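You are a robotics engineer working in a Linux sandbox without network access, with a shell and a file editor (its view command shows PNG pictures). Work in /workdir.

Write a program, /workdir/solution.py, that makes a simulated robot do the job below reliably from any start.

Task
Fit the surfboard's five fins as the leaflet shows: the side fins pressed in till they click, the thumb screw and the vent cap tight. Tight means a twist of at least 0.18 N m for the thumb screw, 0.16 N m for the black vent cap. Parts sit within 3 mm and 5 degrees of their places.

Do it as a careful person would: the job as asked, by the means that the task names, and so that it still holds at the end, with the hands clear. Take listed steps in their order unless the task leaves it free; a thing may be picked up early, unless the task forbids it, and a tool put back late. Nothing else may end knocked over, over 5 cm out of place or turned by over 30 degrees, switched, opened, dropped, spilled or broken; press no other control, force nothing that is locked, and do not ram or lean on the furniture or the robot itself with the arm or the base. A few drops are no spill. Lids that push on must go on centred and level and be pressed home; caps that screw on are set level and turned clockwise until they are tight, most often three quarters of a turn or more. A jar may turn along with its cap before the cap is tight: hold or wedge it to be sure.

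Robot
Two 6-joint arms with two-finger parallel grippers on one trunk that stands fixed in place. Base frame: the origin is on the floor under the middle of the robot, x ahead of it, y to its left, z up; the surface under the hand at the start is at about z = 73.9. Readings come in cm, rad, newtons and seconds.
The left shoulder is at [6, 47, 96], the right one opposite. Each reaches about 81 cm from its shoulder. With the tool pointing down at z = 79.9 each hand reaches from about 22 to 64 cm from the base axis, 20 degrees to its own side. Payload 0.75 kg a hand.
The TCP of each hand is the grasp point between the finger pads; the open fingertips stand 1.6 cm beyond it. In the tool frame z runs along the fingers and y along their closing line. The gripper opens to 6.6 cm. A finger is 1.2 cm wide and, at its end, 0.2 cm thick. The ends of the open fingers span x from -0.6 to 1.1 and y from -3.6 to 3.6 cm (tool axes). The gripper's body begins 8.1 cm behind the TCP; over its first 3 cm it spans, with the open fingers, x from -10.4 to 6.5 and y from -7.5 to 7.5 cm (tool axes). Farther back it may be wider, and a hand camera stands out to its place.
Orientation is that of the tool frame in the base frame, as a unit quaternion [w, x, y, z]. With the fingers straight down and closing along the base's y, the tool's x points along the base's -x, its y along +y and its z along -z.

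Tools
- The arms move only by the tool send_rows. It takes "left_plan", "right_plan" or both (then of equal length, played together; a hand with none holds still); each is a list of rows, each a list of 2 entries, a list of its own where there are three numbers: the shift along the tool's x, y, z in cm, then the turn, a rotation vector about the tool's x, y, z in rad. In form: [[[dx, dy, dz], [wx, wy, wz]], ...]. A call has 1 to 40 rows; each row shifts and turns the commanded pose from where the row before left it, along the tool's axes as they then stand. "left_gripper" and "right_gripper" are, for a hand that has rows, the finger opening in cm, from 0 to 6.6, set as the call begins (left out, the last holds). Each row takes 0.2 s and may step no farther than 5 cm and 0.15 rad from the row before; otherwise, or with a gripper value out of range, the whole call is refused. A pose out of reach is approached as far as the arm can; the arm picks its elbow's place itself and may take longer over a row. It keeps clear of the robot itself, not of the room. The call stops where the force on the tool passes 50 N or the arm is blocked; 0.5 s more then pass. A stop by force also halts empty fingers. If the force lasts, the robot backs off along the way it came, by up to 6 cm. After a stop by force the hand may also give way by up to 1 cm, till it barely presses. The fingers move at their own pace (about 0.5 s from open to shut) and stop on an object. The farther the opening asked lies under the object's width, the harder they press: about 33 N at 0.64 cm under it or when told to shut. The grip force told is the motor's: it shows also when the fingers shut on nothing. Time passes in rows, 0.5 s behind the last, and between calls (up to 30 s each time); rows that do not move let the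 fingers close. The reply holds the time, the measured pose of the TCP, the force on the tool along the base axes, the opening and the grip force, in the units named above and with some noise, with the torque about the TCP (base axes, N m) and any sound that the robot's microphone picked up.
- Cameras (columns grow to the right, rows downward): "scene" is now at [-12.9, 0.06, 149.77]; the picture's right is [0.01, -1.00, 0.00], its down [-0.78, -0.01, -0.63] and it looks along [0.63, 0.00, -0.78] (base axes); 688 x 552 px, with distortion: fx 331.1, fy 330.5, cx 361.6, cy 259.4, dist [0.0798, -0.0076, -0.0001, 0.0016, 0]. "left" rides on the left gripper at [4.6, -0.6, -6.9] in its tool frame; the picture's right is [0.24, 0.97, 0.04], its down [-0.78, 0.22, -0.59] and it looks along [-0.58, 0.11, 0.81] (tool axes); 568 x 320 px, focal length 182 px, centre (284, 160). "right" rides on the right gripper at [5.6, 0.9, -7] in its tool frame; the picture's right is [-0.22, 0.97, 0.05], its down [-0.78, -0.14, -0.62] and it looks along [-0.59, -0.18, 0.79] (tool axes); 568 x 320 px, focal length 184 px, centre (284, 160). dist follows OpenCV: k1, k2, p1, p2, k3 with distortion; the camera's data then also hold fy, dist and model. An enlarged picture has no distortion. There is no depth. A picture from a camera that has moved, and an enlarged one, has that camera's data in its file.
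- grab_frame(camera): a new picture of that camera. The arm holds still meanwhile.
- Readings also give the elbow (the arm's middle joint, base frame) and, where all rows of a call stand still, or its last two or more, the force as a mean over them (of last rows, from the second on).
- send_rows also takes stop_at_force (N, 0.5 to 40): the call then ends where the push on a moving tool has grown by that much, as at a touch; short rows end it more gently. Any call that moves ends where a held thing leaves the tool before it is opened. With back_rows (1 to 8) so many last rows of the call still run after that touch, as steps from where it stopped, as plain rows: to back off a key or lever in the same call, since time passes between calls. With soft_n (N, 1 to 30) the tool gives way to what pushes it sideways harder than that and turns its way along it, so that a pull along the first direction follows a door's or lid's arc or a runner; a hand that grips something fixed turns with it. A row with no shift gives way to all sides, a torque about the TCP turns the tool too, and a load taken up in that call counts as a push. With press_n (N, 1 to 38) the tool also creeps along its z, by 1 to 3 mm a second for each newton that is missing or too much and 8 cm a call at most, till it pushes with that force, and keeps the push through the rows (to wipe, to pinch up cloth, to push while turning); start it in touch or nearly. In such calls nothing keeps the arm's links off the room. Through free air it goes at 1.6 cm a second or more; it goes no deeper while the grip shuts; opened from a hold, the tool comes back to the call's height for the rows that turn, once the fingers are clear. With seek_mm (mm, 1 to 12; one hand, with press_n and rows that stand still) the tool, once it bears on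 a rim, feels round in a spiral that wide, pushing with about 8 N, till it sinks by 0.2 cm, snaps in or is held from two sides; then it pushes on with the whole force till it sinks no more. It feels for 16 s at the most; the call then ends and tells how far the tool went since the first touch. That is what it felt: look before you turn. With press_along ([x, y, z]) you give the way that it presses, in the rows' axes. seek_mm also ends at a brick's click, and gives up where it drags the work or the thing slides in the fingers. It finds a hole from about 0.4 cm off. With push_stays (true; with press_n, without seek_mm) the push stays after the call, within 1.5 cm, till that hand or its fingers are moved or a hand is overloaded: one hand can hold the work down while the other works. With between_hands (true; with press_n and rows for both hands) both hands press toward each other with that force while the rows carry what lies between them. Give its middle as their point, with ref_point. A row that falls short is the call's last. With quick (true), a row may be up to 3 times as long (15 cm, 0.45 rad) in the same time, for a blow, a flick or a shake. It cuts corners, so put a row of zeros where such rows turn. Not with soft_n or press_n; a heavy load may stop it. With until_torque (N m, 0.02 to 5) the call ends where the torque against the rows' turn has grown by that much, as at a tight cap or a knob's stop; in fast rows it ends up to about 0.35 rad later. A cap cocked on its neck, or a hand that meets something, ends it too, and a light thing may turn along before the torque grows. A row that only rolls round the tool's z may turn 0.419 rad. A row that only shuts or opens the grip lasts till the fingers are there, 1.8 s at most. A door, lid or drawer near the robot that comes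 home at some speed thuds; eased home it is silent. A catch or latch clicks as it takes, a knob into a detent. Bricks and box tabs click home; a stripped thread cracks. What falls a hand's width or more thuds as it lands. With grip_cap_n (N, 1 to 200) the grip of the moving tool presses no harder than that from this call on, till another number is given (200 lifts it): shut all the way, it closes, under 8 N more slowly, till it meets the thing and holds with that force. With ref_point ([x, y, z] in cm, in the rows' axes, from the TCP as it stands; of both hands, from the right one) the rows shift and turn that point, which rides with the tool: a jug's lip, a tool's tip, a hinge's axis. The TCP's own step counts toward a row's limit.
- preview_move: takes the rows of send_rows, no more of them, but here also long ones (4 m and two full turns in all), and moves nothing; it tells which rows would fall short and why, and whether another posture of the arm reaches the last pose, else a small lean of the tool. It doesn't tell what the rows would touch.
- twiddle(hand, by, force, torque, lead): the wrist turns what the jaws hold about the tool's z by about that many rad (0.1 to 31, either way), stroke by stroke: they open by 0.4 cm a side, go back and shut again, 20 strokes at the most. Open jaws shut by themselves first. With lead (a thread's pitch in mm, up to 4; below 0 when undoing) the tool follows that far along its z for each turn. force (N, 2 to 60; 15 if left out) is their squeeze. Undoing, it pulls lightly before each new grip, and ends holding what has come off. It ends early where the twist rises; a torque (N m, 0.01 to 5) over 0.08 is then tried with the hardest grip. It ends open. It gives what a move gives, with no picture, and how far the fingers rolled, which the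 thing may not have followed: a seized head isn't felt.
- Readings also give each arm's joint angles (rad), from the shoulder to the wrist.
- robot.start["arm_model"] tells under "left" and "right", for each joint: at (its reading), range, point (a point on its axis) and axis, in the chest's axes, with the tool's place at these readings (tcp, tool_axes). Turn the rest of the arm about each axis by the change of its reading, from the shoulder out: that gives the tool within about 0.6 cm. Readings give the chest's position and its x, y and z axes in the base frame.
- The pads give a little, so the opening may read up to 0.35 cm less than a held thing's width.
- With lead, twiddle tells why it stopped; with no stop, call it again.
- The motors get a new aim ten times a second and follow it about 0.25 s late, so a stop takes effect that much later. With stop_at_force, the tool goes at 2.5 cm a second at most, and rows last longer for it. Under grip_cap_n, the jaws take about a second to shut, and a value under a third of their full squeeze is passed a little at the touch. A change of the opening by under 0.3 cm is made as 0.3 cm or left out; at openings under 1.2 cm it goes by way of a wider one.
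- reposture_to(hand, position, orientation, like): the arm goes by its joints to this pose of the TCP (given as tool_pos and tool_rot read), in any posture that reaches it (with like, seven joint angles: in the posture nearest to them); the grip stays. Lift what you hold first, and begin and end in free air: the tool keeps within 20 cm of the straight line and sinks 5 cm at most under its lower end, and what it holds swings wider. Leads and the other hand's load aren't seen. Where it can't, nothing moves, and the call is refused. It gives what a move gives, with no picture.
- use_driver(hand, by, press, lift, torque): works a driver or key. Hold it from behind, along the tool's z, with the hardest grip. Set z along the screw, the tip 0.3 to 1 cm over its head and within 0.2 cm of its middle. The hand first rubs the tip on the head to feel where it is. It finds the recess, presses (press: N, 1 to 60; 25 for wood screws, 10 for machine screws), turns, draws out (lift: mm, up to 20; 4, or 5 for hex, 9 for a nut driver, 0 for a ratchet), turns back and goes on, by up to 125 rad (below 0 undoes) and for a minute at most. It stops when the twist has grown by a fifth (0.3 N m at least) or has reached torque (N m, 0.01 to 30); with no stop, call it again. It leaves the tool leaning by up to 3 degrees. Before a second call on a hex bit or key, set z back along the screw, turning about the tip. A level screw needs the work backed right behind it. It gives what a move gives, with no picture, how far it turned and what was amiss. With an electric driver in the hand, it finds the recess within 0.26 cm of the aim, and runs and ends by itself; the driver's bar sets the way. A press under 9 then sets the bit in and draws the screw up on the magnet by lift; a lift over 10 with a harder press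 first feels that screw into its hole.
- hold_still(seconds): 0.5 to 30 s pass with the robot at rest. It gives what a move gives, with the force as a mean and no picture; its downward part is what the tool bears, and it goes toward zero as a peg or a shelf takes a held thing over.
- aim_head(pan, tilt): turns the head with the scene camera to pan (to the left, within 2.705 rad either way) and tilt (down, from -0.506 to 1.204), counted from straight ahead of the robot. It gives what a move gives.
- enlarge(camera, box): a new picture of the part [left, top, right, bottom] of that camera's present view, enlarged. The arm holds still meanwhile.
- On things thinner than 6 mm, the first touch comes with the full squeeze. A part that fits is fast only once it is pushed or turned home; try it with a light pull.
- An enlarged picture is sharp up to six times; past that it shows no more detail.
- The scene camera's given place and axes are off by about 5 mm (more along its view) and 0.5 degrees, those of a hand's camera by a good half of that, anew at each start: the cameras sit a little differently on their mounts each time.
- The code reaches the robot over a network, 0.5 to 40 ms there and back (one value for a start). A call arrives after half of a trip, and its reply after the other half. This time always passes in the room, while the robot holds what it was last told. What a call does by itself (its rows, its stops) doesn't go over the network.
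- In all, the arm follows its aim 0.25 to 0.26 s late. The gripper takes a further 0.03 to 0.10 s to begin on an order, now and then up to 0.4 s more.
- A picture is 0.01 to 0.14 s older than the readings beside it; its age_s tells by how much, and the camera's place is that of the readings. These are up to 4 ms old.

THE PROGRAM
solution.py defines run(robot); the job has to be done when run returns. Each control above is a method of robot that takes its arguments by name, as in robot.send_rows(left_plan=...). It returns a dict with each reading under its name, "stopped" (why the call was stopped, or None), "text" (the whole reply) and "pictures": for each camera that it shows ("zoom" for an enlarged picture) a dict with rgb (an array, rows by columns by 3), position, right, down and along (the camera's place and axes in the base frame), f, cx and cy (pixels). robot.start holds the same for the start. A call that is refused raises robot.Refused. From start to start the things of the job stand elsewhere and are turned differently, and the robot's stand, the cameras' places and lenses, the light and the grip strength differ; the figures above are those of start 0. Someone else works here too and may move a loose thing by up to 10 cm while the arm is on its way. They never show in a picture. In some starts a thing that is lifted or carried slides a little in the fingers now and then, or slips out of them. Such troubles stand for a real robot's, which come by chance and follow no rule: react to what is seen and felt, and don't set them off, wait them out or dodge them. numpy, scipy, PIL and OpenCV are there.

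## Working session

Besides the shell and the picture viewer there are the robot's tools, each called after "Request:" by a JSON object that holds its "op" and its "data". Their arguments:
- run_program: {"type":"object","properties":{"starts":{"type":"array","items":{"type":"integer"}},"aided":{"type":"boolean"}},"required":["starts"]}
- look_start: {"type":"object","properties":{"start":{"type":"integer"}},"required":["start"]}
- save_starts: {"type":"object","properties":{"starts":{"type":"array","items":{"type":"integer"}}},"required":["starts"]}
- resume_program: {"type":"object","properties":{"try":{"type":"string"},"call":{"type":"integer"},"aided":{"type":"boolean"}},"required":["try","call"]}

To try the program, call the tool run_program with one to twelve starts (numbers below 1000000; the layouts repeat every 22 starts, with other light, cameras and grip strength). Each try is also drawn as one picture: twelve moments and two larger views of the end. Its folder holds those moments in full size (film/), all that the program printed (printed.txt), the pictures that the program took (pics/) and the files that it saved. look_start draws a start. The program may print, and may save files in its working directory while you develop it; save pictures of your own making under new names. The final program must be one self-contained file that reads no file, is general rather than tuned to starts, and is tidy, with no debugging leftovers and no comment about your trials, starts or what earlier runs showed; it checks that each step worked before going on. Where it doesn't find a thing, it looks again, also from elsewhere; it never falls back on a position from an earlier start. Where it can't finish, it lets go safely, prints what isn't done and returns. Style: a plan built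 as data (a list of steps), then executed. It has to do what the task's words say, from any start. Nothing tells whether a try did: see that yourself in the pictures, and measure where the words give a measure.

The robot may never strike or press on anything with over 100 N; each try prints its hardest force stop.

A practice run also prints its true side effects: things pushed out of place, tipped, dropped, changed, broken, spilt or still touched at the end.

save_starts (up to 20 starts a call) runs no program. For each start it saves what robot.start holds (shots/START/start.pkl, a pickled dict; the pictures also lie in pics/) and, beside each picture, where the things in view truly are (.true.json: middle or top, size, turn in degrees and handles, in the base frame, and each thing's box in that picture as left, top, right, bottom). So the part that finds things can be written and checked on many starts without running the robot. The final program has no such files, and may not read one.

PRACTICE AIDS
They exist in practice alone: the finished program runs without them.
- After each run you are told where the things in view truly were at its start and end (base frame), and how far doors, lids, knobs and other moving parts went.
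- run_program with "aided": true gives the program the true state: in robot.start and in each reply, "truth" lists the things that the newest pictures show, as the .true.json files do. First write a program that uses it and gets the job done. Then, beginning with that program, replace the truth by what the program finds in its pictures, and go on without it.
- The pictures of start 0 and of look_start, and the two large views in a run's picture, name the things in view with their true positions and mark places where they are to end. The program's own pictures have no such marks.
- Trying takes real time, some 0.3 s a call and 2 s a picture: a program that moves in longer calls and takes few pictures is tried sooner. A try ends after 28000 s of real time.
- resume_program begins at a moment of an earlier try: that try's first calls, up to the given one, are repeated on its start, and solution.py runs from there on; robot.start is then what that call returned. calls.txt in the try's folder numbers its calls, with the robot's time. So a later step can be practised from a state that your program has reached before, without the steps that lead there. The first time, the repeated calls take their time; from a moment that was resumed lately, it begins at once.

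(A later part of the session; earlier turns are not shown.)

```bash
cd /workdir; cat src/50_fins.py
```

```text
# ---------------------------------------------------------------- fins

def by_faces(grip):
    """Whether a grip, which is the hand's pose in the fin's frame, closes on the fin's faces or on its edges."""
    return abs(grip[1, 1]) > .7


def opening_for(grip):
    return 3.2 if by_faces(grip) else 4.4


def tip_grip(shape, lean=55):
    return backed(hand_pose(shape.spot(.4, .76), 180, lean), .9)


def all_grips(shape):
    """Grips on the faces from all sides, and on the edges of the tip for a fin that lies flat."""
    spots = [shape.spot(*shares) for shares in ((.4, .76), (.03, .43), (-.2, .15), (.27, .15))]
    faces = [backed(hand_pose(spot, yaw, lean), .9) for spot in spots for yaw in (0, 180) for lean in range(15, 360, 20)]
    edges = [frame(turn(side * np.pi / 2 * X), shape.spot(.55, .875))
             @ backed(hand_pose((.1 - shape.thick / 2) * Z, flip + side * 35, lean), 1.65)
             for side in (1, -1) for flip in (0, 180) for lean in (0, 12, -12, 24, -24, 36, -36)]
    return [grip for grip in faces + edges if clearance(grip, opening_for(grip), shape.points) > .25]


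def apart(held, grip):
    """The distance between the hand that holds a fin and the one that comes to take it."""
    points = gripper_points(opening_for(grip))
    return min(clearance(backed(grip, back), opening_for(grip), carry(backed(held, gone), points))
               for back, gone in ((0, 0), (3, 0), (0, 3)))


class FinWork:
    """The right hand takes a fin out of the holder and passes it to the left, which fits it."""

    ROW = [("orange", -12), ("orange", -6), ("yellow", 0), ("yellow", 6), ("red", 12)]
    HOLDER_HEIGHT = 2.6

    def __init__(self, rig):
        self.rig, self.holder, self.slid = rig, None, 0
        self.fitted, self.clicks_before = rig.fitted, 0
        self.taken = None       # the fin that has left the holder and is not home yet
        self.clutter = np.zeros((0, 3))     # points all over what else stands on the bench

    def waiting(self):
        """The fins that are not in their boxes yet, with their poses in the holder; the last is next."""
        return [(Fin(name, self.rig.size, True), frame(place=self.rig.size * y * Y))
                for name, y in self.ROW[:len(self.ROW) - len(self.fitted)]]

    def standing(self):
        """The fins that stand in the holder or in their boxes, with their poses."""
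        waiting = self.waiting()[:-1 if self.taken else None]
        return [*((shape, self.holder @ seat) for shape, seat in waiting),
                *((shape, self.rig.seat(box)) for box, shape in self.fitted.items())]

    def obstacles(self):
        """Points all over the fins and their holder."""
        top = self.rig.size * grid((-7.5, -15), (7.5, 15), 0, 1.5).reshape(-1, 3)
        return np.concatenate([carry(self.holder, top), *(carry(pose, shape.filled()) for shape, pose in self.standing())])

    def find_holder(self):
        rig = self.rig
        places = grid((22, -38), (72, 22), rig.bench + self.HOLDER_HEIGHT * rig.size, .6).reshape(-1, 3)
        turns = turn(rad(np.arange(-150, -29, 4))[:, None] * Z)
        for picture in rig.surveys(np.r_[places - 8 * X, places + 15 * Z]):
            score, holder = search(self.waiting(), [picture], places[~rig.over_board(places, -2)], turns)[0]
            if score > .15:
                self.holder = holder
                with contextlib.suppress(Missing):
                    return self.see_waiting(0)
        raise Missing("no fins are to be seen in the holder")

    def see_waiting(self, index, arm=None):
        """The pose of a waiting fin, which must stand or lean near where the holder was last seen."""
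        shape, seat = self.waiting()[index]
        body = Body(shape, self.holder @ seat, (.6, .6, .15, .04, .005, .04))
        leaning = [body.pose @ frame(turn(lean * X)) for lean in (.17, -.17)]
        pose = self.rig.measure(body, "in the holder", arm, guesses=leaning)
        self.holder = upright(np.r_[pose[:2, 3], self.holder[2, 3]], yaw_of(pose)) @ inv(seat)
        return pose

    def find_fallen(self, shape, last):
        """The pose of a fin that has got loose at the last one, however it stands or lies."""
        rig, middle, near = self.rig, frame(place=-shape.spot(.1, .35)), last[:3, 3]
        places = np.reshape([grid(near[:2] - 23, near[:2] + 23, rig.bench + z, .6) for z in np.arange(.3, 17, .6)], (-1, 3))
        angles = [(yaw, side * roll, pitch) for yaw in range(0, 360, 10) for side in (1, -1)
                  for roll in (6, 25, 45, 65, 87) for pitch in ((-8, 6, 35, 70, 100) if roll < 80 else (0,))]
        for arm in sorted(rig.arms.values(), key=lambda arm: norm(arm.shoulder - near)):
            rig.peer(arm, near)
            pictures = [rig.without_hands(rig.look(camera, places)) for camera in ("scene", arm.side)]
            for picture, (other, pose) in itertools.product(pictures, self.standing()):
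                picture.hide(carry(pose, other.points))
            shown = [sample(blurred(np.nan_to_num(shape.likeness(each.rgb), nan=.3), 6), each.project(places))
                     for each in pictures]
            likely = places[np.argsort(np.nan_to_num(shown).prod(0))[-1500:]]
            found = search([(shape, middle)], pictures, likely, Rotation.from_euler("ZXY", angles, True).as_matrix())
            found.sort(key=lambda each: each[0] * (norm(gap(last, each[1])[3:]) / 10 - 1))
            try:
                return self.see_fallen(shape, arm, *(pose @ middle for _, pose in found[:14]))
            except Missing:
                continue
            finally:
                rig.park(arm)
        raise Missing(f"the {shape.title} is lost")

    def see_fallen(self, shape, arm, pose, *guesses):
        spread, least = ((1., .2), .55) if guesses else ((.3, .03), .42)
        return self.rig.measure(Body(shape, pose, spread), "where it fell", arm, (1.8, 1.2, .8, .5, .3, .15), least, guesses)

    def room(self, arm, hand, opening, obstacles):
        """The least distance (cm) from things and from the joints' ends as the hand comes up to that pose."""
        hands = [backed(hand, back) for back in (1, 3.5, 6)]
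        points = np.concatenate([carry(each, gripper_points(opening)) for each in hands])
        heights = points[:, 2] - self.rig.ground(points, .5)
        return min(30 * arm.leeway(hand, hands[-1]), heights.min(), *(clearance(each, opening, obstacles) for each in hands))

    def way_out(self, shape, pose):
        """The fin's poses out of its slot, out from under the board, and up."""
        risen = shifted(pose if tilt_of(pose) > .3 else upright(pose[:3, 3], yaw_of(pose)), (shape.depth + .7) * Z)
        ways = turn(np.arange(8)[:, None] * np.pi / 4 * Z) @ self.rig.board[:3, 0]
        for drawn in (shifted(risen, by * way) for by in itertools.count() for way in ways):
            if risen[2, 3] > self.rig.board[2, 3] or not self.rig.over_board(carry(drawn, shape.points), 1.5).any():
                return [risen, drawn, shifted(drawn, 14 * Z)]

    def pick_grip(self, shape, pose, spare):
        """The right hand's leeway and pose at the tip of a fin that stands there."""
        hands = [pose @ tip_grip(shape, lean) for lean in (55, 60, 50, 65, 45, 70, 40)]
        return max(((min(.05, self.rig.right.leeway(hand, backed(hand, 5), spare=spare)), hand) for hand in hands),
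                   key=lambda choice: choice[0])

    def grasp(self, fin, arm, grip, see):
        """Take hold of the fin; see() gives its pose once the hand is near."""
        over = self.rig.bench + (30 if self.taken else 22)
        arm.travel(backed(fin.pose @ grip, 6), over, opening_for(grip))
        for back in (5, 0):
            fin.put(see())
            arm.move(backed(fin.pose @ grip, back), 1., within=.15)
        fin.clasp(arm)
        if by_faces(grip) and arm.reading("width") > fin.shape.thick + .3:
            fin.release(opening_for(grip))
            raise Trouble(f"something else is caught with the {fin.shape.title}")
        return fin

    def grasp_waiting(self, index):
        rig = self.rig
        fin = Part(rig, Fin(self.waiting()[index][0].name, rig.size), self.see_waiting(index))
        leeway, hand = self.pick_grip(fin.shape, fin.pose, .4)
        if leeway < 0:
            raise Trouble(f"the {fin.shape.title} is out of reach")
        return self.grasp(fin, rig.right, inv(fin.pose) @ hand, lambda: self.see_waiting(index, rig.right))

    def grasp_fallen(self, fin, wanted):
        """Take a fin that has got loose with the hand and the grip that lead most easily to the wanted one."""
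        if len(self.waiting()) > 1:
            with contextlib.suppress(Missing):
                self.see_waiting(0)
        fin.put(self.find_fallen(fin.shape, fin.pose))
        obstacles, best = np.r_[self.obstacles(), self.clutter], (0, None, None)
        for arm, grip in itertools.product(self.rig.arms.values(), all_grips(fin.shape)):
            hand = fin.pose @ grip
            worth = (1 if by_faces(grip) else .7 * grip[1, 2] ** 2) * (1 - .2 * hand[2, 2])
            room = min(1, self.room(arm, hand, opening_for(grip), obstacles), clearance(hand, 1.4, obstacles) - .3)
            if room * worth > best[0]:
                ease, passes = self.passes(fin.shape, arm, grip, wanted)
                best = max(best, (min(room, ease) * worth * .8 ** len(passes), arm, grip), key=lambda choice: choice[0])
        _, arm, grip = best
        if arm is None:
            raise Trouble(f"the {fin.shape.title} lies out of reach")
        return self.grasp(fin, arm, grip, lambda: self.see_fallen(fin.shape, arm, fin.pose))

    def slide_holder(self, fin, by):
        """Slide the holder along its row by a fin that stands in it."""
        way = by * self.holder[:3, 1]
        fin.arm.move(shifted(fin.arm.pose(), way), .4)
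        self.holder, self.slid = shifted(self.holder, way), self.slid + by

    def draw_near(self):
        """Bring the next fin within the right hand's reach."""
        arm, (shape, _), pose = self.rig.right, self.waiting()[-1], self.see_waiting(-1)
        if self.pick_grip(shape, pose, .9)[0] < 0:
            nearer = (by for by in range(12) if self.pick_grip(shape, shifted(pose, -by * pose[:3, 1]), 2.5)[0] > 0)
            by = next(nearer, 12)
            handle = self.grasp_waiting(0)
            self.slide_holder(handle, -by)
            handle.release(opening_for(handle.seat))
            arm.move(backed(arm.pose(), 6), 1.)
            self.rig.park(arm)
            self.find_holder()

    def pick(self, wanted):
        """Lift the next fin out of the holder, or from where it has fallen."""
        if self.taken:
            fin = self.grasp_fallen(self.taken, wanted)
        else:
            self.find_holder()
            self.draw_near()
            fin = self.grasp_waiting(-1)
            if self.slid and len(self.waiting()) == 1:
                self.slide_holder(fin, -self.slid)
        self.rig.carried = self.taken = fin
        risen, drawn, high = map(fin.hand_for, self.way_out(fin.shape, fin.pose))
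        fin.arm.move(risen, .4, within=.3)
        fin.arm.move(drawn, 1.)
        fin.arm.move(fin.arm.reachable(high), 2.)
        return fin

    def see_held(self, fin, viewer):
        """Measure how the fin sits in the hand; held by its faces, it can only slide and swing in the pads' plane."""
        reaches = (1.8, 1.2, .8, .5, .3, .15)
        if not by_faces(fin.seat):
            return fin.see_in_hand(viewer, (.5, .1), reaches)
        normal = fin.seat[:3, 1] * np.sign(fin.seat[1, 1])
        fin.seat = frame(turn(np.cross(normal, Y)) @ fin.seat[:3, :3], fin.seat[:3, 3] * (1, 0, 1))
        if viewer is not fin.arm:
            return fin.see_in_hand(viewer, (.5, .1, .5, .015, .1, .015), reaches)
        self.rig.locate(viewer)
        fin.see_in_hand(None, (.5, .02, .5, .005, .1, .005), reaches)
        body = Body(fin.shape, fin.pose, (.2, .1, .2, .008, .03, .008))
        fin.put(self.rig.measure(body, "in the hand", viewer, (.2, .15, .15)), viewer)

    def passes(self, shape, arm, held, wanted):
        """The room between the hands, and the grips by which they take the fin in turn till the left has it as wanted."""
        if arm is self.rig.right and apart(held, wanted) > .3:
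            return apart(held, wanted), [wanted]
        if arm is self.rig.left and norm(gap(held, wanted)[:3]) < 2 and norm(gap(held, wanted)[3:]) < .3:
            return np.inf, []
        last = [wanted] if arm is self.rig.left else [tip_grip(shape), wanted]
        choices = ((min(apart(held, grip), apart(grip, last[0])), [grip, *last])
                   for grip in all_grips(shape) if by_faces(grip))
        return max(choices, key=lambda choice: choice[0])

    def meeting(self, fin, grip):
        """The fin's pose between the hands, in which each comes at it from its own side."""
        rig, obstacles = self.rig, self.obstacles()
        grips = {fin.arm: inv(fin.seat), rig.other(fin.arm): grip}
        poses = []
        for height, ahead in itertools.product((18.5, 24, 30), (0, .3, .6)):
            ways = unit(np.array([(ahead, -.57, -.82), (ahead, .82, -.57)]))
            axes = Rotation.align_vectors(ways, [grips[rig.left][:3, 2], grips[rig.right][:3, 2]])[0].as_matrix()
            middle = fin.shape.spot(0, .45)
            poses.append(frame(axes, (37, 6, rig.bench + height) + middle) @ frame(place=-middle))
        return max(poses, key=lambda pose: min(2, *(self.room(arm, pose @ grips[arm], 3, obstacles) for arm in grips)))

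    def hand_over(self, fin, grip):
        rig, giver, taker = self.rig, fin.arm, self.rig.other(fin.arm)
        meeting = self.meeting(fin, grip)
        giver.move(fin.hand_for(meeting), 2.)
        taker.travel(backed(meeting @ grip, 10), rig.bench + 29, opening_for(grip))
        self.see_held(fin, taker)
        taker.move(backed(fin.pose @ grip, 6), 1., within=.2)
        taker.move(fin.pose @ grip, 1.)
        self.see_held(fin, taker)
        taker.move(fin.pose @ grip, .5, within=.12)
        opening = opening_for(fin.seat)
        fin.clasp(taker)
        giver.grip(opening)
        giver.move(backed(giver.pose(), 7), 1.5)
        rig.park(giver)

    def lean_needed(self, pose, grip):
        """The least tilt of the fin toward the robot with which the left hand gets it to the pose."""
        for tilt in rad(np.arange(0, 25, .5)):
            hand = pose @ frame(turn(X * tilt)) @ grip
            if self.rig.left.leeway(hand, shifted(hand, 2.5 * Z)) > 0:
                break
        return tilt

    def grip_for(self, shape, box):
        grips = [backed(hand_pose(shape.spot(.03, .43), 0, lean), .9) for lean in (35, 30, 40, 45, 50)]
        return min(grips, key=lambda grip: self.lean_needed(self.rig.seat(box), grip))

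    def mouth(self, fin, box):
        """The pose in which the held fin's tab meets its slot."""
        seat = self.rig.seat(box)
        return seat @ frame(turn(X * self.lean_needed(seat, inv(fin.seat)))) @ frame(place=fin.shape.depth * Z)

    def set_in(self, fin, box):
        """Bring the tab over its slot and feel it in; if one end catches, try again nearer the other."""
        rig, arm, along = self.rig, self.rig.left, 0
        hand = fin.hand_for(self.mouth(fin, box))
        arm.travel(shifted(hand, 2 * Z), hand[2, 3] + 15 * rig.size)
        self.see_held(fin, arm)
        for spread in (.2, .3, .4):
            arm.move(fin.hand_for(shifted(self.mouth(fin, box), .9 * Z)), .5, within=.12)
            self.see_held(fin, arm)
            mouth = self.mouth(fin, box) @ frame(place=along * X)
            arm.move(fin.hand_for(shifted(mouth, .3 * Z)), .5, within=.08)
            enough = .45 - tilt_of(mouth) / 2       # a leaning tab wedges early
            if fin.feel_in(mouth, enough, spread):
                fin.sink(mouth, fin.shape.depth + .2)
                self.see_held(fin, arm)
                beside = carry(inv(rig.seat(box)) @ fin.pose, -fin.shape.depth * Z)[1]
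                pitch = gap(frame(), inv(mouth) @ fin.pose)[4]
                if self.clicked or (abs(beside) < .25 and abs(pitch) < rad(3) and fin.depth(mouth) > enough - .07):
                    return mouth
                along += np.clip(3 * pitch, -.15, .15)
            fin.lift_off(mouth, .9)
        raise Trouble(f"the {fin.shape.title} does not go into its box")

    @property
    def clicked(self):
        return self.rig.link.clicks > self.clicks_before

    def let_stand(self, fin, box):
        """Let go of the fin in its slot; one that leans is nudged upright with the open fingers."""
        arm, seat = self.rig.left, self.rig.seat(box)
        hand, leans = arm.pose(), tilt_of(fin.pose) > .03
        between = carry(shifted(seat, (fin.pose - seat)[2, 3] * Z) @ inv(fin.seat), Z)
        opening = opening_for(fin.seat)
        fin.release(1.7)
        if leans:
            turns = (turn(seat[:3, 0] * more) @ hand[:3, :3] for more in rad(np.arange(0, 15, .5)))
            goals = (frame(axes, between - axes[:, 2]) for axes in turns)
            arm.move(next((goal for goal in goals if arm.leeway(goal) > 0), hand), .2, within=.12)
        arm.grip(opening)
        back = np.cross(seat[:3, 1], np.cross(seat[:3, 1], arm.pose()[:3, 2]))
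        arm.move(arm.reachable(shifted(arm.pose(), 7 * back), 0), 1.)

    def insert(self, box):
        """Bring the next fin and stand it in its box."""
        rig, (shape, _) = self.rig, self.waiting()[-1]
        if rig.carried or not self.taken or not self.stands(self.misfit(shape, box)):
            wanted = self.grip_for(shape, box)
            fin = rig.carried or self.pick(wanted)
            if not by_faces(fin.seat):
                self.see_held(fin, fin.arm)
            for grip in self.passes(fin.shape, fin.arm, inv(fin.seat), wanted)[1]:
                self.hand_over(fin, grip)
            self.clicks_before = rig.link.clicks
            mouth = self.set_in(fin, box)
            for force in (5,) if box == "centre" or tilt_of(mouth) > .03 else (5, 10, 15, 20):
                if not self.clicked:
                    fin.bear(mouth, force, .1)
            self.let_stand(fin, box)
        self.fitted[box], self.taken = shape, None

    def misfit(self, shape, box):
        """How far the fin in the box is shifted along and turned about each of its axes, or None if none is there."""
        body = Body(shape, self.rig.seat(box), (.1, .03, .5, .03, .05, .01))
        leaning = [body.pose @ frame(turn(lean * X), .4 * Z) for lean in (.15, -.15)]
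        self.rig.park(self.rig.left)
        with contextlib.suppress(Missing):
            pose = self.rig.measure(body, "in its box", None, (1.2, .8, .5, .3, .15), guesses=leaning)
            return abs(gap(frame(), inv(self.rig.seat(box)) @ pose))

    @staticmethod
    def stands(misfit):
        """Whether a fin is so far in its slot that a press from above takes it home."""
        return misfit is not None and (misfit < (.5, .4, 1.1, rad(14), rad(5), rad(4))).all()

    def press_on_top(self, shape, box, forces):
        """Press the fin down with the shut fingers on its edge above the tab, till it clicks."""
        arm, seat, spot = self.rig.left, self.rig.seat(box), shape.spot(.14, .805)
        hands = [seat @ hand_pose(spot, -90, -lean) @ frame(place=(-.3, 0, -1.65)) for lean in range(40)]
        hand = max(hands, key=lambda each: min(.08, arm.leeway(each, shifted(each, 3 * Z))))
        arm.travel(shifted(hand, 3 * Z), hand[2, 3] + 5, 0)
        arm.move(shifted(hand, .9 * Z), .5, within=.08)
        for force in (0, 0, 1, 2, *forces):
            if not self.clicked and arm.reading("contact_force")[2] < 38:
                arm.bear([shifted(hand, (arm.pose()[2, 3] - hand[2, 3] - .2) * Z)], force, carry(seat, spot))
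        arm.relax()
        arm.move(shifted(hand, 3 * Z), 1.)

    def press_home(self, box, clicks):
        """Make sure that the fin is all the way in and, if its box has a catch, that this has clicked."""
        if box not in self.fitted:
            self.insert(box)
        shape = self.fitted[box]
        for presses in range(3):
            misfit = self.misfit(shape, box)
            if not self.stands(misfit):
                break
            if norm(misfit[:3]) < .3 and norm(misfit[3:]) < rad(4) and (self.clicked or presses == 2 or not clicks):
                return
            if presses < 2:
                self.clicks_before = self.rig.link.clicks
                self.press_on_top(shape, box, range(5, 36 if clicks else 16, 5))
        del self.fitted[box]
        self.taken = Part(self.rig, Fin(shape.name, shape.size), self.rig.seat(box))
        raise Trouble(f"the {shape.title} is not home")
```

```bash
cd /workdir; cat src/45_part.py src/70_plan.py src/40_rig.py
```

```text
# ---------------------------------------------------------------- handling

class Part:
    """A loose thing: where it stands, or where it sits in the hand that holds it."""

    def __init__(self, rig, shape, pose):
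        self.rig, self.shape, self.arm, self.seat = rig, shape, None, pose

    @property
    def pose(self):
        return self.arm.pose() @ self.seat if self.arm else self.seat

    def put(self, pose, arm=None):
        self.arm, self.seat = arm, inv(arm.pose()) @ pose if arm else pose

    def hand_for(self, pose):
        """Where the hand has to be for the part to have that pose."""
        return pose @ inv(self.seat)

    def is_in(self, arm):
        return arm.reading("width") > .6 * self.shape.thick

    def check_hold(self, arm):
        if not self.is_in(arm):
            raise Trouble(f"the {arm.side} hand does not hold the {self.shape.title}")

    def see_in_hand(self, viewer, spread, reaches, least=.42):
        """Measure how the part sits in the fingers, in which it may have slid or swung."""
        self.check_hold(self.arm)
        pads = backed(self.arm.pose(), -1)
        slides = [*itertools.product((0, reaches[0], -reaches[0]), (0, reaches[0], -reaches[0]), (0, .2, -.2)),
                  *((0, 0, way * swing) for swing in np.arange(.4, 1.7, .2) for way in (1, -1))]
        guesses = [pads @ frame(turn(swing * Y), (x, 0, z)) @ inv(pads) @ self.pose for x, z, swing in slides]
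        body = Body(self.shape, self.pose, spread)
        self.put(self.rig.measure(body, "in the hand", viewer, reaches, least, guesses[1:]), self.arm)

    def clasp(self, arm):
        pose = self.pose
        arm.grip(0)
        self.check_hold(arm)
        self.put(pose, arm)

    def release(self, opening):
        arm, self.rig.carried = self.arm, None
        self.put(self.pose)
        arm.relax()
        arm.grip(opening)

    def depth(self, mouth):
        """How far the part is below the pose in which it just meets its hole."""
        return mouth[2, 3] - self.pose[2, 3]

    def bear(self, mouth, force, deeper, aside=(0, 0)):
        goal = shifted(mouth, np.r_[aside, -self.depth(mouth) - deeper])
        self.arm.bear([self.hand_for(goal)], force, mouth[:3, 3] - self.shape.depth * Z)
        self.check_hold(self.arm)

    def sink(self, mouth, enough, aside=(0, 0)):
        """Lower the part lightly till it rests on something; tell whether it has sunk enough first."""
        force = 0
        for _ in range(16):
            before = self.depth(mouth)
            self.bear(mouth, force, .25, aside)
            if self.depth(mouth) > enough:
                return True
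            if self.depth(mouth) < before + .08:
                force += 2.5
                if force > 5 or self.arm.reading("contact_force")[2] > 5:
                    break
        return False

    def feel_in(self, mouth, enough, spread):
        """Lower the part into its hole; where it meets the rim, try again beside that."""
        angles = 2.4 * np.arange(8)
        for aside in spread * np.linspace(0, 1, 8)[:, None] * np.c_[np.cos(angles), np.sin(angles)]:
            self.arm.move(self.hand_for(shifted(mouth, np.r_[aside, -self.depth(mouth)])), .3, within=.07)
            if self.sink(mouth, enough, aside):
                return True
            self.bear(mouth, 0, -.25, aside)
        return False

    def lift_off(self, mouth, height):
        self.arm.relax()
        self.arm.move(shifted(self.arm.pose(), (self.depth(mouth) + height) * Z), .4)

    def set_down(self, place):
        """Lower the part onto the surface at that place, and let go."""
        goal = frame(self.pose[:3, :3], place + self.shape.depth * Z)
        self.arm.travel(self.arm.reachable(self.hand_for(shifted(goal, 2 * Z))), place[2] + 18)
        self.sink(frame(goal[:3, :3], np.r_[self.pose[:2, 3], goal[2, 3]]), 1.5)
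        self.release(min(6.6, self.shape.thick + 2))


# ---------------------------------------------------------------- the job

ATTEMPTS = 4


def make_plan(rig, fins, knobs):
    """The steps in the leaflet's order: what each is called, what does it, and with which arguments."""
    plan = [
        ("find the board", rig.find_board, ()),
        ("calibrate the left arm", rig.calibrate, ("left",)),
        ("calibrate the right arm", rig.calibrate, ("right",)),
        ("find the screw holder", knobs.find_holder, ()),
        ("set the red centre fin in", fins.insert, ("centre",)),
        ("seat the red centre fin", fins.press_home, ("centre", False)),
        ("bring the screw holder within reach", knobs.fetch_holder, ()),
        ("set the thumb screw in", knobs.insert, ("screw",)),
        ("tighten the thumb screw", knobs.tighten, ("screw", .18)),
        ("set the vent cap in", knobs.insert, ("vent",)),
        ("tighten the vent cap", knobs.tighten, ("vent", .16)),
        ("put the screw holder back", knobs.return_holder, ()),
    ]
    for box in ("far rear", "near rear", "far front", "near front"):
        plan += [(f"set the {box} fin in", fins.insert, (box,)),
                 (f"press the {box} fin till it clicks", fins.press_home, (box, True))]
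    return plan


def carry_out(rig, title, action, arguments):
    """Do one step; after a trouble, draw the hands back and go on from what is then seen."""
    for _ in range(ATTEMPTS):
        try:
            action(*arguments)
            return True
        except Trouble as trouble:
            print(f"{title}: {trouble}")
        with contextlib.suppress(Trouble):
            rig.draw_back()
    return False


def let_go(rig):
    """Lower what is still carried onto the board, open the fingers and take the hands away."""
    with contextlib.suppress(Trouble):
        if rig.carried:
            rig.carried.set_down(carry(rig.board, rig.size * np.array([6, -7, 0])))
        rig.draw_back()


def run(robot):
    rig = Rig(robot)
    fins = FinWork(rig)
    plan = make_plan(rig, fins, KnobWork(rig, fins))
    for number, step in enumerate(plan):
        if not carry_out(rig, *step):
            let_go(rig)
            print("Not done: " + "; ".join(title for title, _, _ in plan[number:]) + ".")
            return
    print("All five fins are fitted, and the thumb screw and the vent cap are tight.")
# ---------------------------------------------------------------- calibration

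BENCH_HEIGHT = 73.9


class Rig:
    """Both arms and the head camera, calibrated against the boxes of the strapped-down board."""

    # Stations from which a hand looks at the board: the place from the centre box, yaw, lean, side.
    STATIONS = {
        "left": [((-8, 12, 19), 180, 0, 0), ((-3, 15, 18), 130, 10, 0), ((0, 17, 17), 90, 0, 0),
                 ((-6, 14, 17), 180, 5, -30), ((-3, 12, 15), -130, 20, 0), ((-2, 14, 18), -90, 15, 0),
                 ((2, 18, 14), -90, 55, 0), ((6, 18, 13), -90, 35, -15), ((-7, 14, 11), -90, 35, 0)],
        "right": [((-15, -21, 22), -135, 0, 0), ((-11, -17, 21), -90, -10, 0), ((-9, -18, 23), 180, 0, 25),
                  ((-8, -16, 24), 135, 45, 15), ((-6, -13, 25), 90, 75, 0), ((-3, -12, 22), 90, 55, 0),
                  ((-7, -14, 24), 80, 62, -15)]}

    def __init__(self, robot):
        self.link = Link(robot)
        self.left, self.right = Arm(self.link, "left"), Arm(self.link, "right")
        self.arms = {"left": self.left, "right": self.right}
        self.views = {side: Picture(side, robot.start["pictures"][side]) for side in self.arms}
        self.told_eyes = {side: arm.eye for side, arm in self.arms.items()}
        self.size, self.board, self.head = 1., None, None
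        self.sightings, self.errors = [], np.zeros(47)
        self.carried = None     # the part that a hand is taking somewhere
        self.fitted = {}        # the fins' shapes, by the box that they stand in

    def look(self, camera, points=None, most=6.):
        """A picture, enlarged round the points if any, with the camera's calibrated pose."""
        pose = self.head if camera == "scene" else self.arms[camera].pose() @ self.arms[camera].eye
        self.views[camera].pose = pose
        picture = self.link.picture(camera, None if points is None else self.views[camera].box_round(points, most))
        picture.pose = pose
        return picture

    def without_hands(self, picture):
        """The picture with the grippers' fingers blanked; for the head camera, all their parts."""
        for side, arm in self.arms.items():
            for loft in gripper_lofts(arm.reading("width"))[:4 if side == picture.camera else None]:
                if picture.camera in ("scene", side):
                    picture.hide(carry(arm.pose(), corners(loft)))
        return picture

    def landmarks(self):
        return [Body(Boxes(self.size), self.board), *(Body(shape, self.seat(box)) for box, shape in self.fitted.items())]

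    def locate(self, arm):
        """Correct the pose of a hand over the board by what its camera shows of that."""
        arm.local = np.zeros(6)
        picture = self.without_hands(self.look(arm.side))
        fit_outlines([picture], self.landmarks(), (1.5, 1, .6, .3, .15), {arm.side: (.25, .01)})
        arm.local = gap(arm.pose(), picture.pose @ inv(arm.eye))

    def measure(self, body, where, arm=None, reaches=(.8, .5, .3, .15), least=.42, guesses=()):
        """Fit the body to new pictures of the head and the arm; give its pose and correct the arm's.

        If it fits badly where it is expected, the guesses are tried as its poses too."""
        points = carry(body.pose, body.shape.points)
        pictures = [self.look("scene", np.r_[points + 1.5, points - 1.5])]
        if arm:
            pictures.append(self.without_hands(self.look(arm.side)))
        eye, fits = pictures[-1].pose, []
        for guess in (body.pose, *guesses):
            body.pose, body.expected, pictures[-1].pose = guess, guess, eye
            fit_outlines(pictures, [body, *self.landmarks()], reaches, arm and {arm.side: (.15, .004)})
            shares = list(body.seen.values())
            score = np.mean(shares) + .1 * (not fits)
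            fits.append((score, max(shares), body.pose, pictures[-1].pose))
            if min(score, max(shares)) > .72:
                break
        _, seen, pose, eye = max(fits, key=lambda fit: fit[0])
        if seen < least:
            raise Missing(f"the {body.shape.title} is not to be seen {where}")
        if arm:
            arm.local = arm.local + gap(arm.pose(), eye @ inv(arm.eye))
        return pose

    def park(self, arm):
        """Take the hand up and out of the head camera's view of the work."""
        arm.travel(hand_pose(arm.shoulder + [24, 6, 12], 180), BENCH_HEIGHT + 29)

    def peer(self, arm, place):
        """Hold the hand high up so that its camera looks at the place."""
        way = (place - arm.shoulder)[:2]
        slant = np.clip(1.2 * (norm(way) - 38), 0, 42)
        sight = hand_pose(np.r_[place[:2], self.bench + 6], np.degrees(np.arctan2(-way[1], -way[0])), -slant)
        arm.move(arm.reachable(backed(sight, 24 / np.cos(rad(slant))) @ frame(turn(rad(10) * Y))), grip=6.6)

    def surveys(self, points):
        """A picture of the points from the head and, if more is asked for, one from the right hand."""
        yield self.without_hands(self.look("scene", points))
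        self.peer(self.right, points.mean(0))
        picture = self.without_hands(self.look("right"))
        self.park(self.right)
        yield picture

    def other(self, arm):
        return self.left if arm is self.right else self.right

    def draw_back(self):
        """Take each hand that carries nothing off the work."""
        if self.carried and not self.carried.is_in(self.carried.arm):
            self.carried.put(self.carried.pose)
            self.carried = None
        for arm in self.arms.values():
            arm.relax()
            if not self.carried or self.carried.arm is not arm:
                if arm.reading("width") > .3:
                    arm.grip(min(6.6, arm.reading("width") + 1.3))
                arm.move(arm.reachable(backed(arm.pose(), 5), 0), 1.)
                self.park(arm)

    def find_board(self):
        for arm in self.arms.values():
            self.park(arm)
        for pan, tilt in ((.1, .85), (.4, .8), (-.2, .8)):
            self.link.act("aim_head", pan=pan, tilt=tilt)
            view = self.views["scene"] = self.link.picture("scene")
            self.head = view.told
            self.size, self.board = self.search_board(view)
            boxes = Boxes(self.size)
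            picture = self.look("scene", carry(self.board, 1.15 * boxes.points + X))
            board = Body(boxes, self.board, (2, 2, 4, .01, .01, .1))
            fit_outlines([picture], [board], (1, .7, .4, .2))
            if board.seen["scene"] > .6:
                self.sight("scene", [picture], board.pose)
                self.first_board, self.first_size = self.board, self.size
                return self.adjust()
        raise Trouble("the board's fin boxes are not to be seen")

    @staticmethod
    def search_board(view, cell=.35):
        """Match the boxes' pattern against the dark marks in a view from above."""
        plan = grid((15, -25), (90, 80), BENCH_HEIGHT + Boxes.HEIGHT, cell)
        green = np.nan_to_num(sample(view.rgb, view.project(plan))[..., 1])
        dark = cv2.morphologyEx(green, cv2.MORPH_BLACKHAT, np.ones((13, 13)))
        span = np.arange(-66, 67) * cell
        offsets = np.stack(np.broadcast_arrays(span[:, None], span, 0.), -1)
        best = (-1,)
        for size, yaw in itertools.product(np.arange(.86, 1.15, .025), rad(np.arange(-120, -59, 2))):
            spots = offsets @ turn(Z * yaw) / size - 9 * X
            pattern = sum((abs(spots[..., 0] - x) < length / 2) & (abs(spots[..., 1] - y) < width / 2)
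                          for x, y, length, width in Boxes.PLACES.values())
            _, score, _, (column, row) = cv2.minMaxLoc(
                cv2.matchTemplate(dark, pattern.astype(np.float32), cv2.TM_CCOEFF_NORMED))
            if score > best[0]:
                best = score, size, upright(plan[row + 66, column + 66], yaw) @ frame(place=9 * size * X)
        return best[1:]

    def sight(self, camera, pictures, board_pose):
        """Note where the pictures put their camera against the board, if they show enough of it."""
        board = Body(Boxes(self.size), board_pose)
        fit_outlines(pictures, [board], (1, .8, .5), {camera: (1, .05)})
        eye = fit_outlines(pictures, [board], (.4, .25, .12), {camera: (3, .1)})[camera]
        if board.seen[camera] < .3:
            return False
        pose = inv(board_pose) @ eye.pose
        pose[:3, 3] /= self.size
        doubt = eye.doubt + np.diag(np.repeat([.04, .002], 3) ** 2) * (camera in self.arms)
        joints = self.arms[camera].joints() if camera in self.arms else None
        self.sightings.append((camera, joints, pose, np.linalg.cholesky(inv(doubt)).T))
        return True

    def adjust(self):
        """Fit the board's pose and size and the errors of cameras and joints to all sightings."""
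        per_arm = np.r_[.015, .015, .015, .05, .05, .05, 1e-5, .001, .002, .015, .015, 1e-5, [.2] * 3, [.003] * 3]
        spread = np.r_[5, 5, 5, .2, .1, .3, .3, .5, [.005] * 3, per_arm, per_arm]

        def take(errors):
            values = errors * spread
            self.board = nudged(self.first_board, np.r_[values[:3], 0, 0, values[3]])
            self.size = self.first_size * (1 + values[4])
            self.head = self.views["scene"].told @ nudged(frame(), values[5:11])
            for (side, arm), own in zip(self.arms.items(), values[11:].reshape(2, 3, 6)):
                arm.offset, arm.flex, arm.eye = own[0], own[1], nudged(self.told_eyes[side], own[2])

        def misfit(errors):
            take(errors)
            misses = [errors, [(self.bench - BENCH_HEIGHT) / .8]]
            for camera, joints, pose, weights in self.sightings:
                arm = self.arms.get(camera)
                expected = arm.forward(joints + arm.hidden(joints)) @ arm.eye if arm else self.head
                miss = weights @ gap(expected, self.board @ frame(pose[:3, :3], pose[:3, 3] * self.size))
                misses.append(miss / (1 + miss @ miss / 25) ** .3)
            return np.concatenate(misses)

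        self.errors = least_squares(misfit, self.errors, ftol=1e-4, max_nfev=25).x
        take(self.errors)

    @property
    def bench(self):
        return self.board[2, 3] - Boxes.HEIGHT * self.size

    def seat(self, name):
        """The pose of a box's mouth."""
        return self.board @ frame(place=self.size * np.r_[Boxes.PLACES[name][:2], 0])

    def over_board(self, points, margin=0.):
        """Which points lie over or under the board, widened by the margin."""
        x, y, _ = carry(inv(self.board), points).T
        return abs(y) - margin < self.size * np.interp((x - margin) / self.size, *np.transpose(Boxes.HALF_WIDTHS), right=-99)

    def ground(self, points, margin=0.):
        """The height of the board or the bench at each of the points."""
        return np.where(self.over_board(points, margin), self.board[2, 3], self.bench)

    def calibrate(self, side):
        """Look at the board from several stations and learn how the arm's readings are off."""
        arm, count = self.arms[side], 0
        for place, *angles in self.STATIONS[side]:
            pose = arm.reachable(hand_pose(self.board[:3, 3] + place, *angles), .1)
            if arm.leeway(pose) < .05:
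                continue
            arm.move(pose, grip=6.6)
            if self.sight_board(arm):
                count += 1
                if count in (1, 3):
                    self.adjust()
        if count < 4:
            raise Trouble(f"the {side} hand's camera does not find the board")
        self.adjust()
        self.park(arm)

    def sight_board(self, arm):
        boxes, picture = Boxes(self.size), self.without_hands(self.look(arm.side))
        swings = rad(list(itertools.product(np.arange(-11, 11.1, 1), np.arange(-11, 11.1, 1), np.arange(-8, 9, 2))))
        turned = np.tile(np.eye(4), (len(swings), 1, 1))
        turned[:, :3, :3] = turn(swings)
        best = turned[boxes.contrast(picture, turned @ inv(picture.pose) @ self.board).argmax()]
        seeming = carry(picture.pose @ best @ inv(picture.pose) @ self.board, 1.1 * boxes.points + X)
        pictures, box = [picture], picture.box_round(seeming)
        if box[2] - box[0] < .6 * picture.size[0]:
            pictures.append(self.without_hands(self.look(arm.side, seeming)))
        for each in pictures:
            each.pose = each.pose @ inv(best)
        return self.sight(arm.side, pictures, self.board)
```

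```bash
cd /workdir; tail -25 runs/049_start130/out.txt | cut -c1-220; ls runs/049_start130; ls runs/049_start130/pics | tail -30 | tr '\n' ' '
```

```text
#116 f 5.00 [ 0.05 -0.03 -1.42][-0.3 -0.2 -0. ] F [-2 1 5]
sink red False 1.42
held #118 red slid [-0.03 -0.03 0.05][-0.1 -0.2 -0.4] local None 41 [0.56] [0.58]
in centre tilt 0.00
#121 f 5 [ 0. -0.06 -1.42][-0.5 -0.1 0.3] F [ 6 -2 10]
STEP #125 seat the red centre fin
final centre [0.05 0. 0.11][1.4 0.3 0.4] False
STEP #128 bring the screw holder within reach
plan 1.63 [-2.57 0. 0.06][180. 30. 180.] [ 7.38 -7.38 2.21]
take #147 screw holder right [-2.24 0.09 1.4 ][-179.2 -30.1 179.9] 4.52
held #153 screw holder slid [ 0.04 -0.12 -0.02][-0.1 0.4 0.2] local [-0.04 -0.11 0.04] 41 [0.58 0.59] [0.59 0.6 ]
#155 f 0 [0.02 0.09 0.07][ 0. 0.1 -0. ] F [ 3 3 -1]
#156 f 0 [0.08 0.11 0.08][ 0.2 0. -0.2] F [ 4 6 -2]
#157 f 2.50 [0.1 0.17 0.08][ 0.5 -0.2 0. ] F [2 4 3]
#158 f 5.00 [-0.03 0.05 0.02][ 0.1 -0. 0.2] F [4 3 5]
sink screw holder False -0.02
STEP #164 set the thumb screw in
take #192 screw left [ 0.21 -0. 1.26][-106.1 0.1 -179.9] 2.13
#194 send_rows ['stopped in row 4 (left hand): the held thing left the tool; the commanded pose is now the measured one']
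TROUBLE #194 something has slipped out of the left hand ['insert', 'set_in', 'travel', 'move', 'follow', 'drive']
TROUBLE #213 the thumb screw is not to be seen in its hole ['insert', 'see_set', 'measure']
TROUBLE #231 the thumb screw is not to be seen in its hole ['insert', 'see_set', 'measure']
TROUBLE #267 the left hand does not hold the thumb screw ['insert', 'pick', 'g', 'clasp', 'check_hold']
GAVE UP
cpu 29.09
calls.txt
ck_125_seat_the_red_centre_fi.bin
ck_128_bring_the_screw_holder.bin
ck_164_set_the_thumb_screw_in.bin
ck_51_set_the_red_centre_fin.bin
film
film.png
log.pkl
out.txt
pics
printed.txt
solution.py
241_left.json 241_left.png 246_zoom.json 246_zoom.png 255_zoom.json 255_zoom.png 256_zoom.json 256_zoom.png 260_zoom.json 260_zoom.png 261_left.json 261_left.png 265_zoom.json 265_zoom.png 275_zoom.json 275_zoom.png 276_zoom.json 276_zoom.png 280_zoom.json 280_zoom.png 281_left.json 281_left.png 288_zoom.json 288_zoom.png 289_left.json 289_left.png 296_zoom.json 296_zoom.png 297_left.json 297_left.png 
```

```bash
cd /workdir/dev; cat show.py | head -40; ls ../runs/049_start130/pics/*.png | sed 's/.*\///' | tail -32 | tr '\n' ' '
```

```text
from ld import *
import sys
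# show.py run cols scale fit-indices...   (no indices: list the fits)
L=load(sys.argv[1]); F=L['fits']
def shape(b):
    if b[0]=='Boxes': return Boxes(b[2])
    if b[0]=='Block': return Block(b[2])
    if b[0]=='Knob': return Knob(b[1],b[2])
    return Fin(b[1].strip('!'),b[2],'!' in b[1])
if __name__=='__main__':
  if len(sys.argv)<4:
    lo,hi=map(int,sys.argv[2].split('-')) if len(sys.argv)>2 else (0,9999)
    for i,f in enumerate(F):
        if lo<=f['n']<=hi: print(i,'#%d'%f['n'],[p[1][0] for p in f['pics']],[(b[1] or b[0],{k[0]:round(float(v),2) for k,v in b[6].items()}) for b in f['bodies']])
  else:
    ims=[]
    for a in sys.argv[4:]:
        if a[0]=='#': p=pic(L,int(a[1:])); im=p.rgb.astype(np.uint8); cv2.putText(im,a,(3,16),0,.6,(255,0,255),2); ims.append(im); continue
        first=a.endswith('s'); i=int(a.rstrip('s')); f=F[i]
        for n,cam,before,after in f['pics']:
            im=draw(pic(L,n,before if first else after),[Body(shape(b),b[3] if first else b[4]) for b in f['bodies']],f['reaches'][0 if first else -1]); cv2.putText(im,'%s #%d'%(a,n),(3,16),0,.6,(255,0,255),2); ims.append(im)
    save('a.png',ims,int(sys.argv[2]),float(sys.argv[3]))
159_right.png 163_zoom.png 164_right.png 178_zoom.png 179_right.png 192_zoom.png 193_zoom.png 194_zoom.png 197_zoom.png 198_left.png 206_zoom.png 207_left.png 214_zoom.png 215_left.png 235_zoom.png 236_zoom.png 240_zoom.png 241_left.png 246_zoom.png 255_zoom.png 256_zoom.png 260_zoom.png 261_left.png 265_zoom.png 275_zoom.png 276_zoom.png 280_zoom.png 281_left.png 288_zoom.png 289_left.png 296_zoom.png 297_left.png 
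```

```bash
cd /workdir; awk '/set the far front/{p=1} /set the near front/{p=0} p' runs/049_start125/out.txt | grep -v '^#' | cut -c1-170 | head -70
```

```text
STEP #920 set the far front fin in
take #939 orange right [-4.21 -0.18 8.91][179.6 54.9 179.4] 0.53
drawn 0.00
held #946 orange slid [-0.11 -0.04 -0.02][ 0.5 -0. 0.1] local [ 0.18 0.13 -0.02] 1 [0.85 0.78] [0.85 0.78]
held #951 orange slid [ 0.03 -0.08 0. ][ 0.3 -0.2 0.1] local [0.2 0.19 0.16] 1 [0.75 0.72] [0.75 0.72]
take #953 orange left [-2.88 0.03 4.37][ -0.4 -34.8 -179.9] 0.55
held #961 orange slid [ 0.11 0. -0.03][ 0.2 -0.4 -0.1] local None 1 [0.85] [0.85]
held #971 orange slid [0.02 0.01 0.08][0.2 0. 0.1] local None 1 [0.82] [0.82]
sink orange True 0.35
sink orange False 0.59
held #995 orange slid [-0.24 0.01 0.24][ 0.1 -0.4 -0. ] local None 41 [0.61] [0.63]
held #1006 orange slid [-0.71 -0.02 0.51][-0.2 -0.4 -0.3] local None 1 [0.84] [0.84]
sink orange True 0.62
sink orange False 0.71
held #1026 orange slid [ 0.8 0.01 -0.76][ 0.2 0.1 -0. ] local None 1 [0.82] [0.82]
held #1038 orange slid [-0.59 -0. 0.55][ 0. -0.7 -0.1] local None 1 [0.83] [0.83]
sink orange True 0.36
sink orange False 0.39
held #1056 orange slid [ 0.29 0.01 -0.32][ 0.2 -0. -0.1] local None 1 [0.82] [0.82]
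TROUBLE #1060 the orange fin does not go into its box ['insert', 'g', 'set_in']
held #1070 orange slid [-0.06 0. 0.09][ 0.1 0. -0.1] local None 1 [0.83] [0.83]
held #1076 orange slid [-0.46 -0.02 0.53][-0.1 -0.6 -0.5] local None 1 [0.84] [0.84]
sink orange False 0.23
sink orange False 0.29
sink orange False 0.27
sink orange False 0.30
sink orange False 0.24
sink orange False 0.31
sink orange False 0.29
sink orange False 0.24
held #1162 orange slid [-0.7 -0.03 0.42][-0.1 -0.8 -0.5] local None 1 [0.82] [0.82]
sink orange True 0.46
sink orange False 0.86
held #1183 orange slid [ 0.82 -0.06 -0.85][-0.3 0.8 -0.5] local None 1 [0.75] [0.75]
held #1195 orange slid [-0.46 -0.02 0.57][-0.1 -0.8 -0.5] local None 1 [0.84] [0.84]
sink orange True 0.40
sink orange False 0.40
held #1217 orange slid [ 0.39 -0.05 -0.56][-0.3 0.3 -0.5] local None 1 [0.72] [0.72]
TROUBLE #1221 the orange fin does not go into its box ['insert', 'g', 'set_in']
held #1231 orange slid [-0.79 -0.01 0.87][-0.1 -0.8 -0.3] local None 1 [0.82] [0.82]
held #1236 orange slid [ 0.71 -0.01 -0.82][ 0.1 0.7 -0.2] local None 1 [0.87] [0.87]
sink orange True 0.51
sink orange False 0.53
held #1253 orange slid [-0.07 0.03 0.16][ 0.2 -1.1 0.3] local None 41 [0.58] [0.64]
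held #1260 orange slid [-0.05 -0.04 -0.01][-0.2 0.8 -0.5] local None 1 [0.87] [0.87]
sink orange False 0.11
sink orange True 0.49
sink orange False 0.53
held #1289 orange slid [-0.18 0.01 0.24][ 0.1 -0.8 0.1] local None 41 [0.55] [0.62]
held #1301 orange slid [-0.29 -0.03 0.74][-0.1 -0.3 -0.5] local None 1 [0.84] [0.84]
sink orange True 0.61
sink orange False 0.63
held #1315 orange slid [ 0.3 -0.04 -0.93][-0.2 -0.4 -0.4] local None 2 [0.7] [0.74]
TROUBLE #1319 the orange fin does not go into its box ['insert', 'g', 'set_in']
held #1329 orange slid [-0.64 -0.01 0.64][-0.1 -0.5 -0.3] local None 1 [0.82] [0.82]
held #1339 orange slid [ 0.66 -0.01 -0.66][-0. 0.5 -0.1] local None 1 [0.86] [0.86]
sink orange True 0.47
sink orange False 0.54
held #1360 orange slid [ 0.2 0.03 -0.2 ][ 0.3 -1.9 0.3] local None 41 [0.65] [0.68]
in far front tilt 14.50
STEP #1373 press the far front fin till it clicks
final far front [0.17 0.01 0.09][2.7 0.2 0.1] False
top 0 [-0.24 0.01 -0.33] [-4.6, -0.1, 8.7]
final far front [0. 0. 0.05][0. 0.1 0.3] True
```

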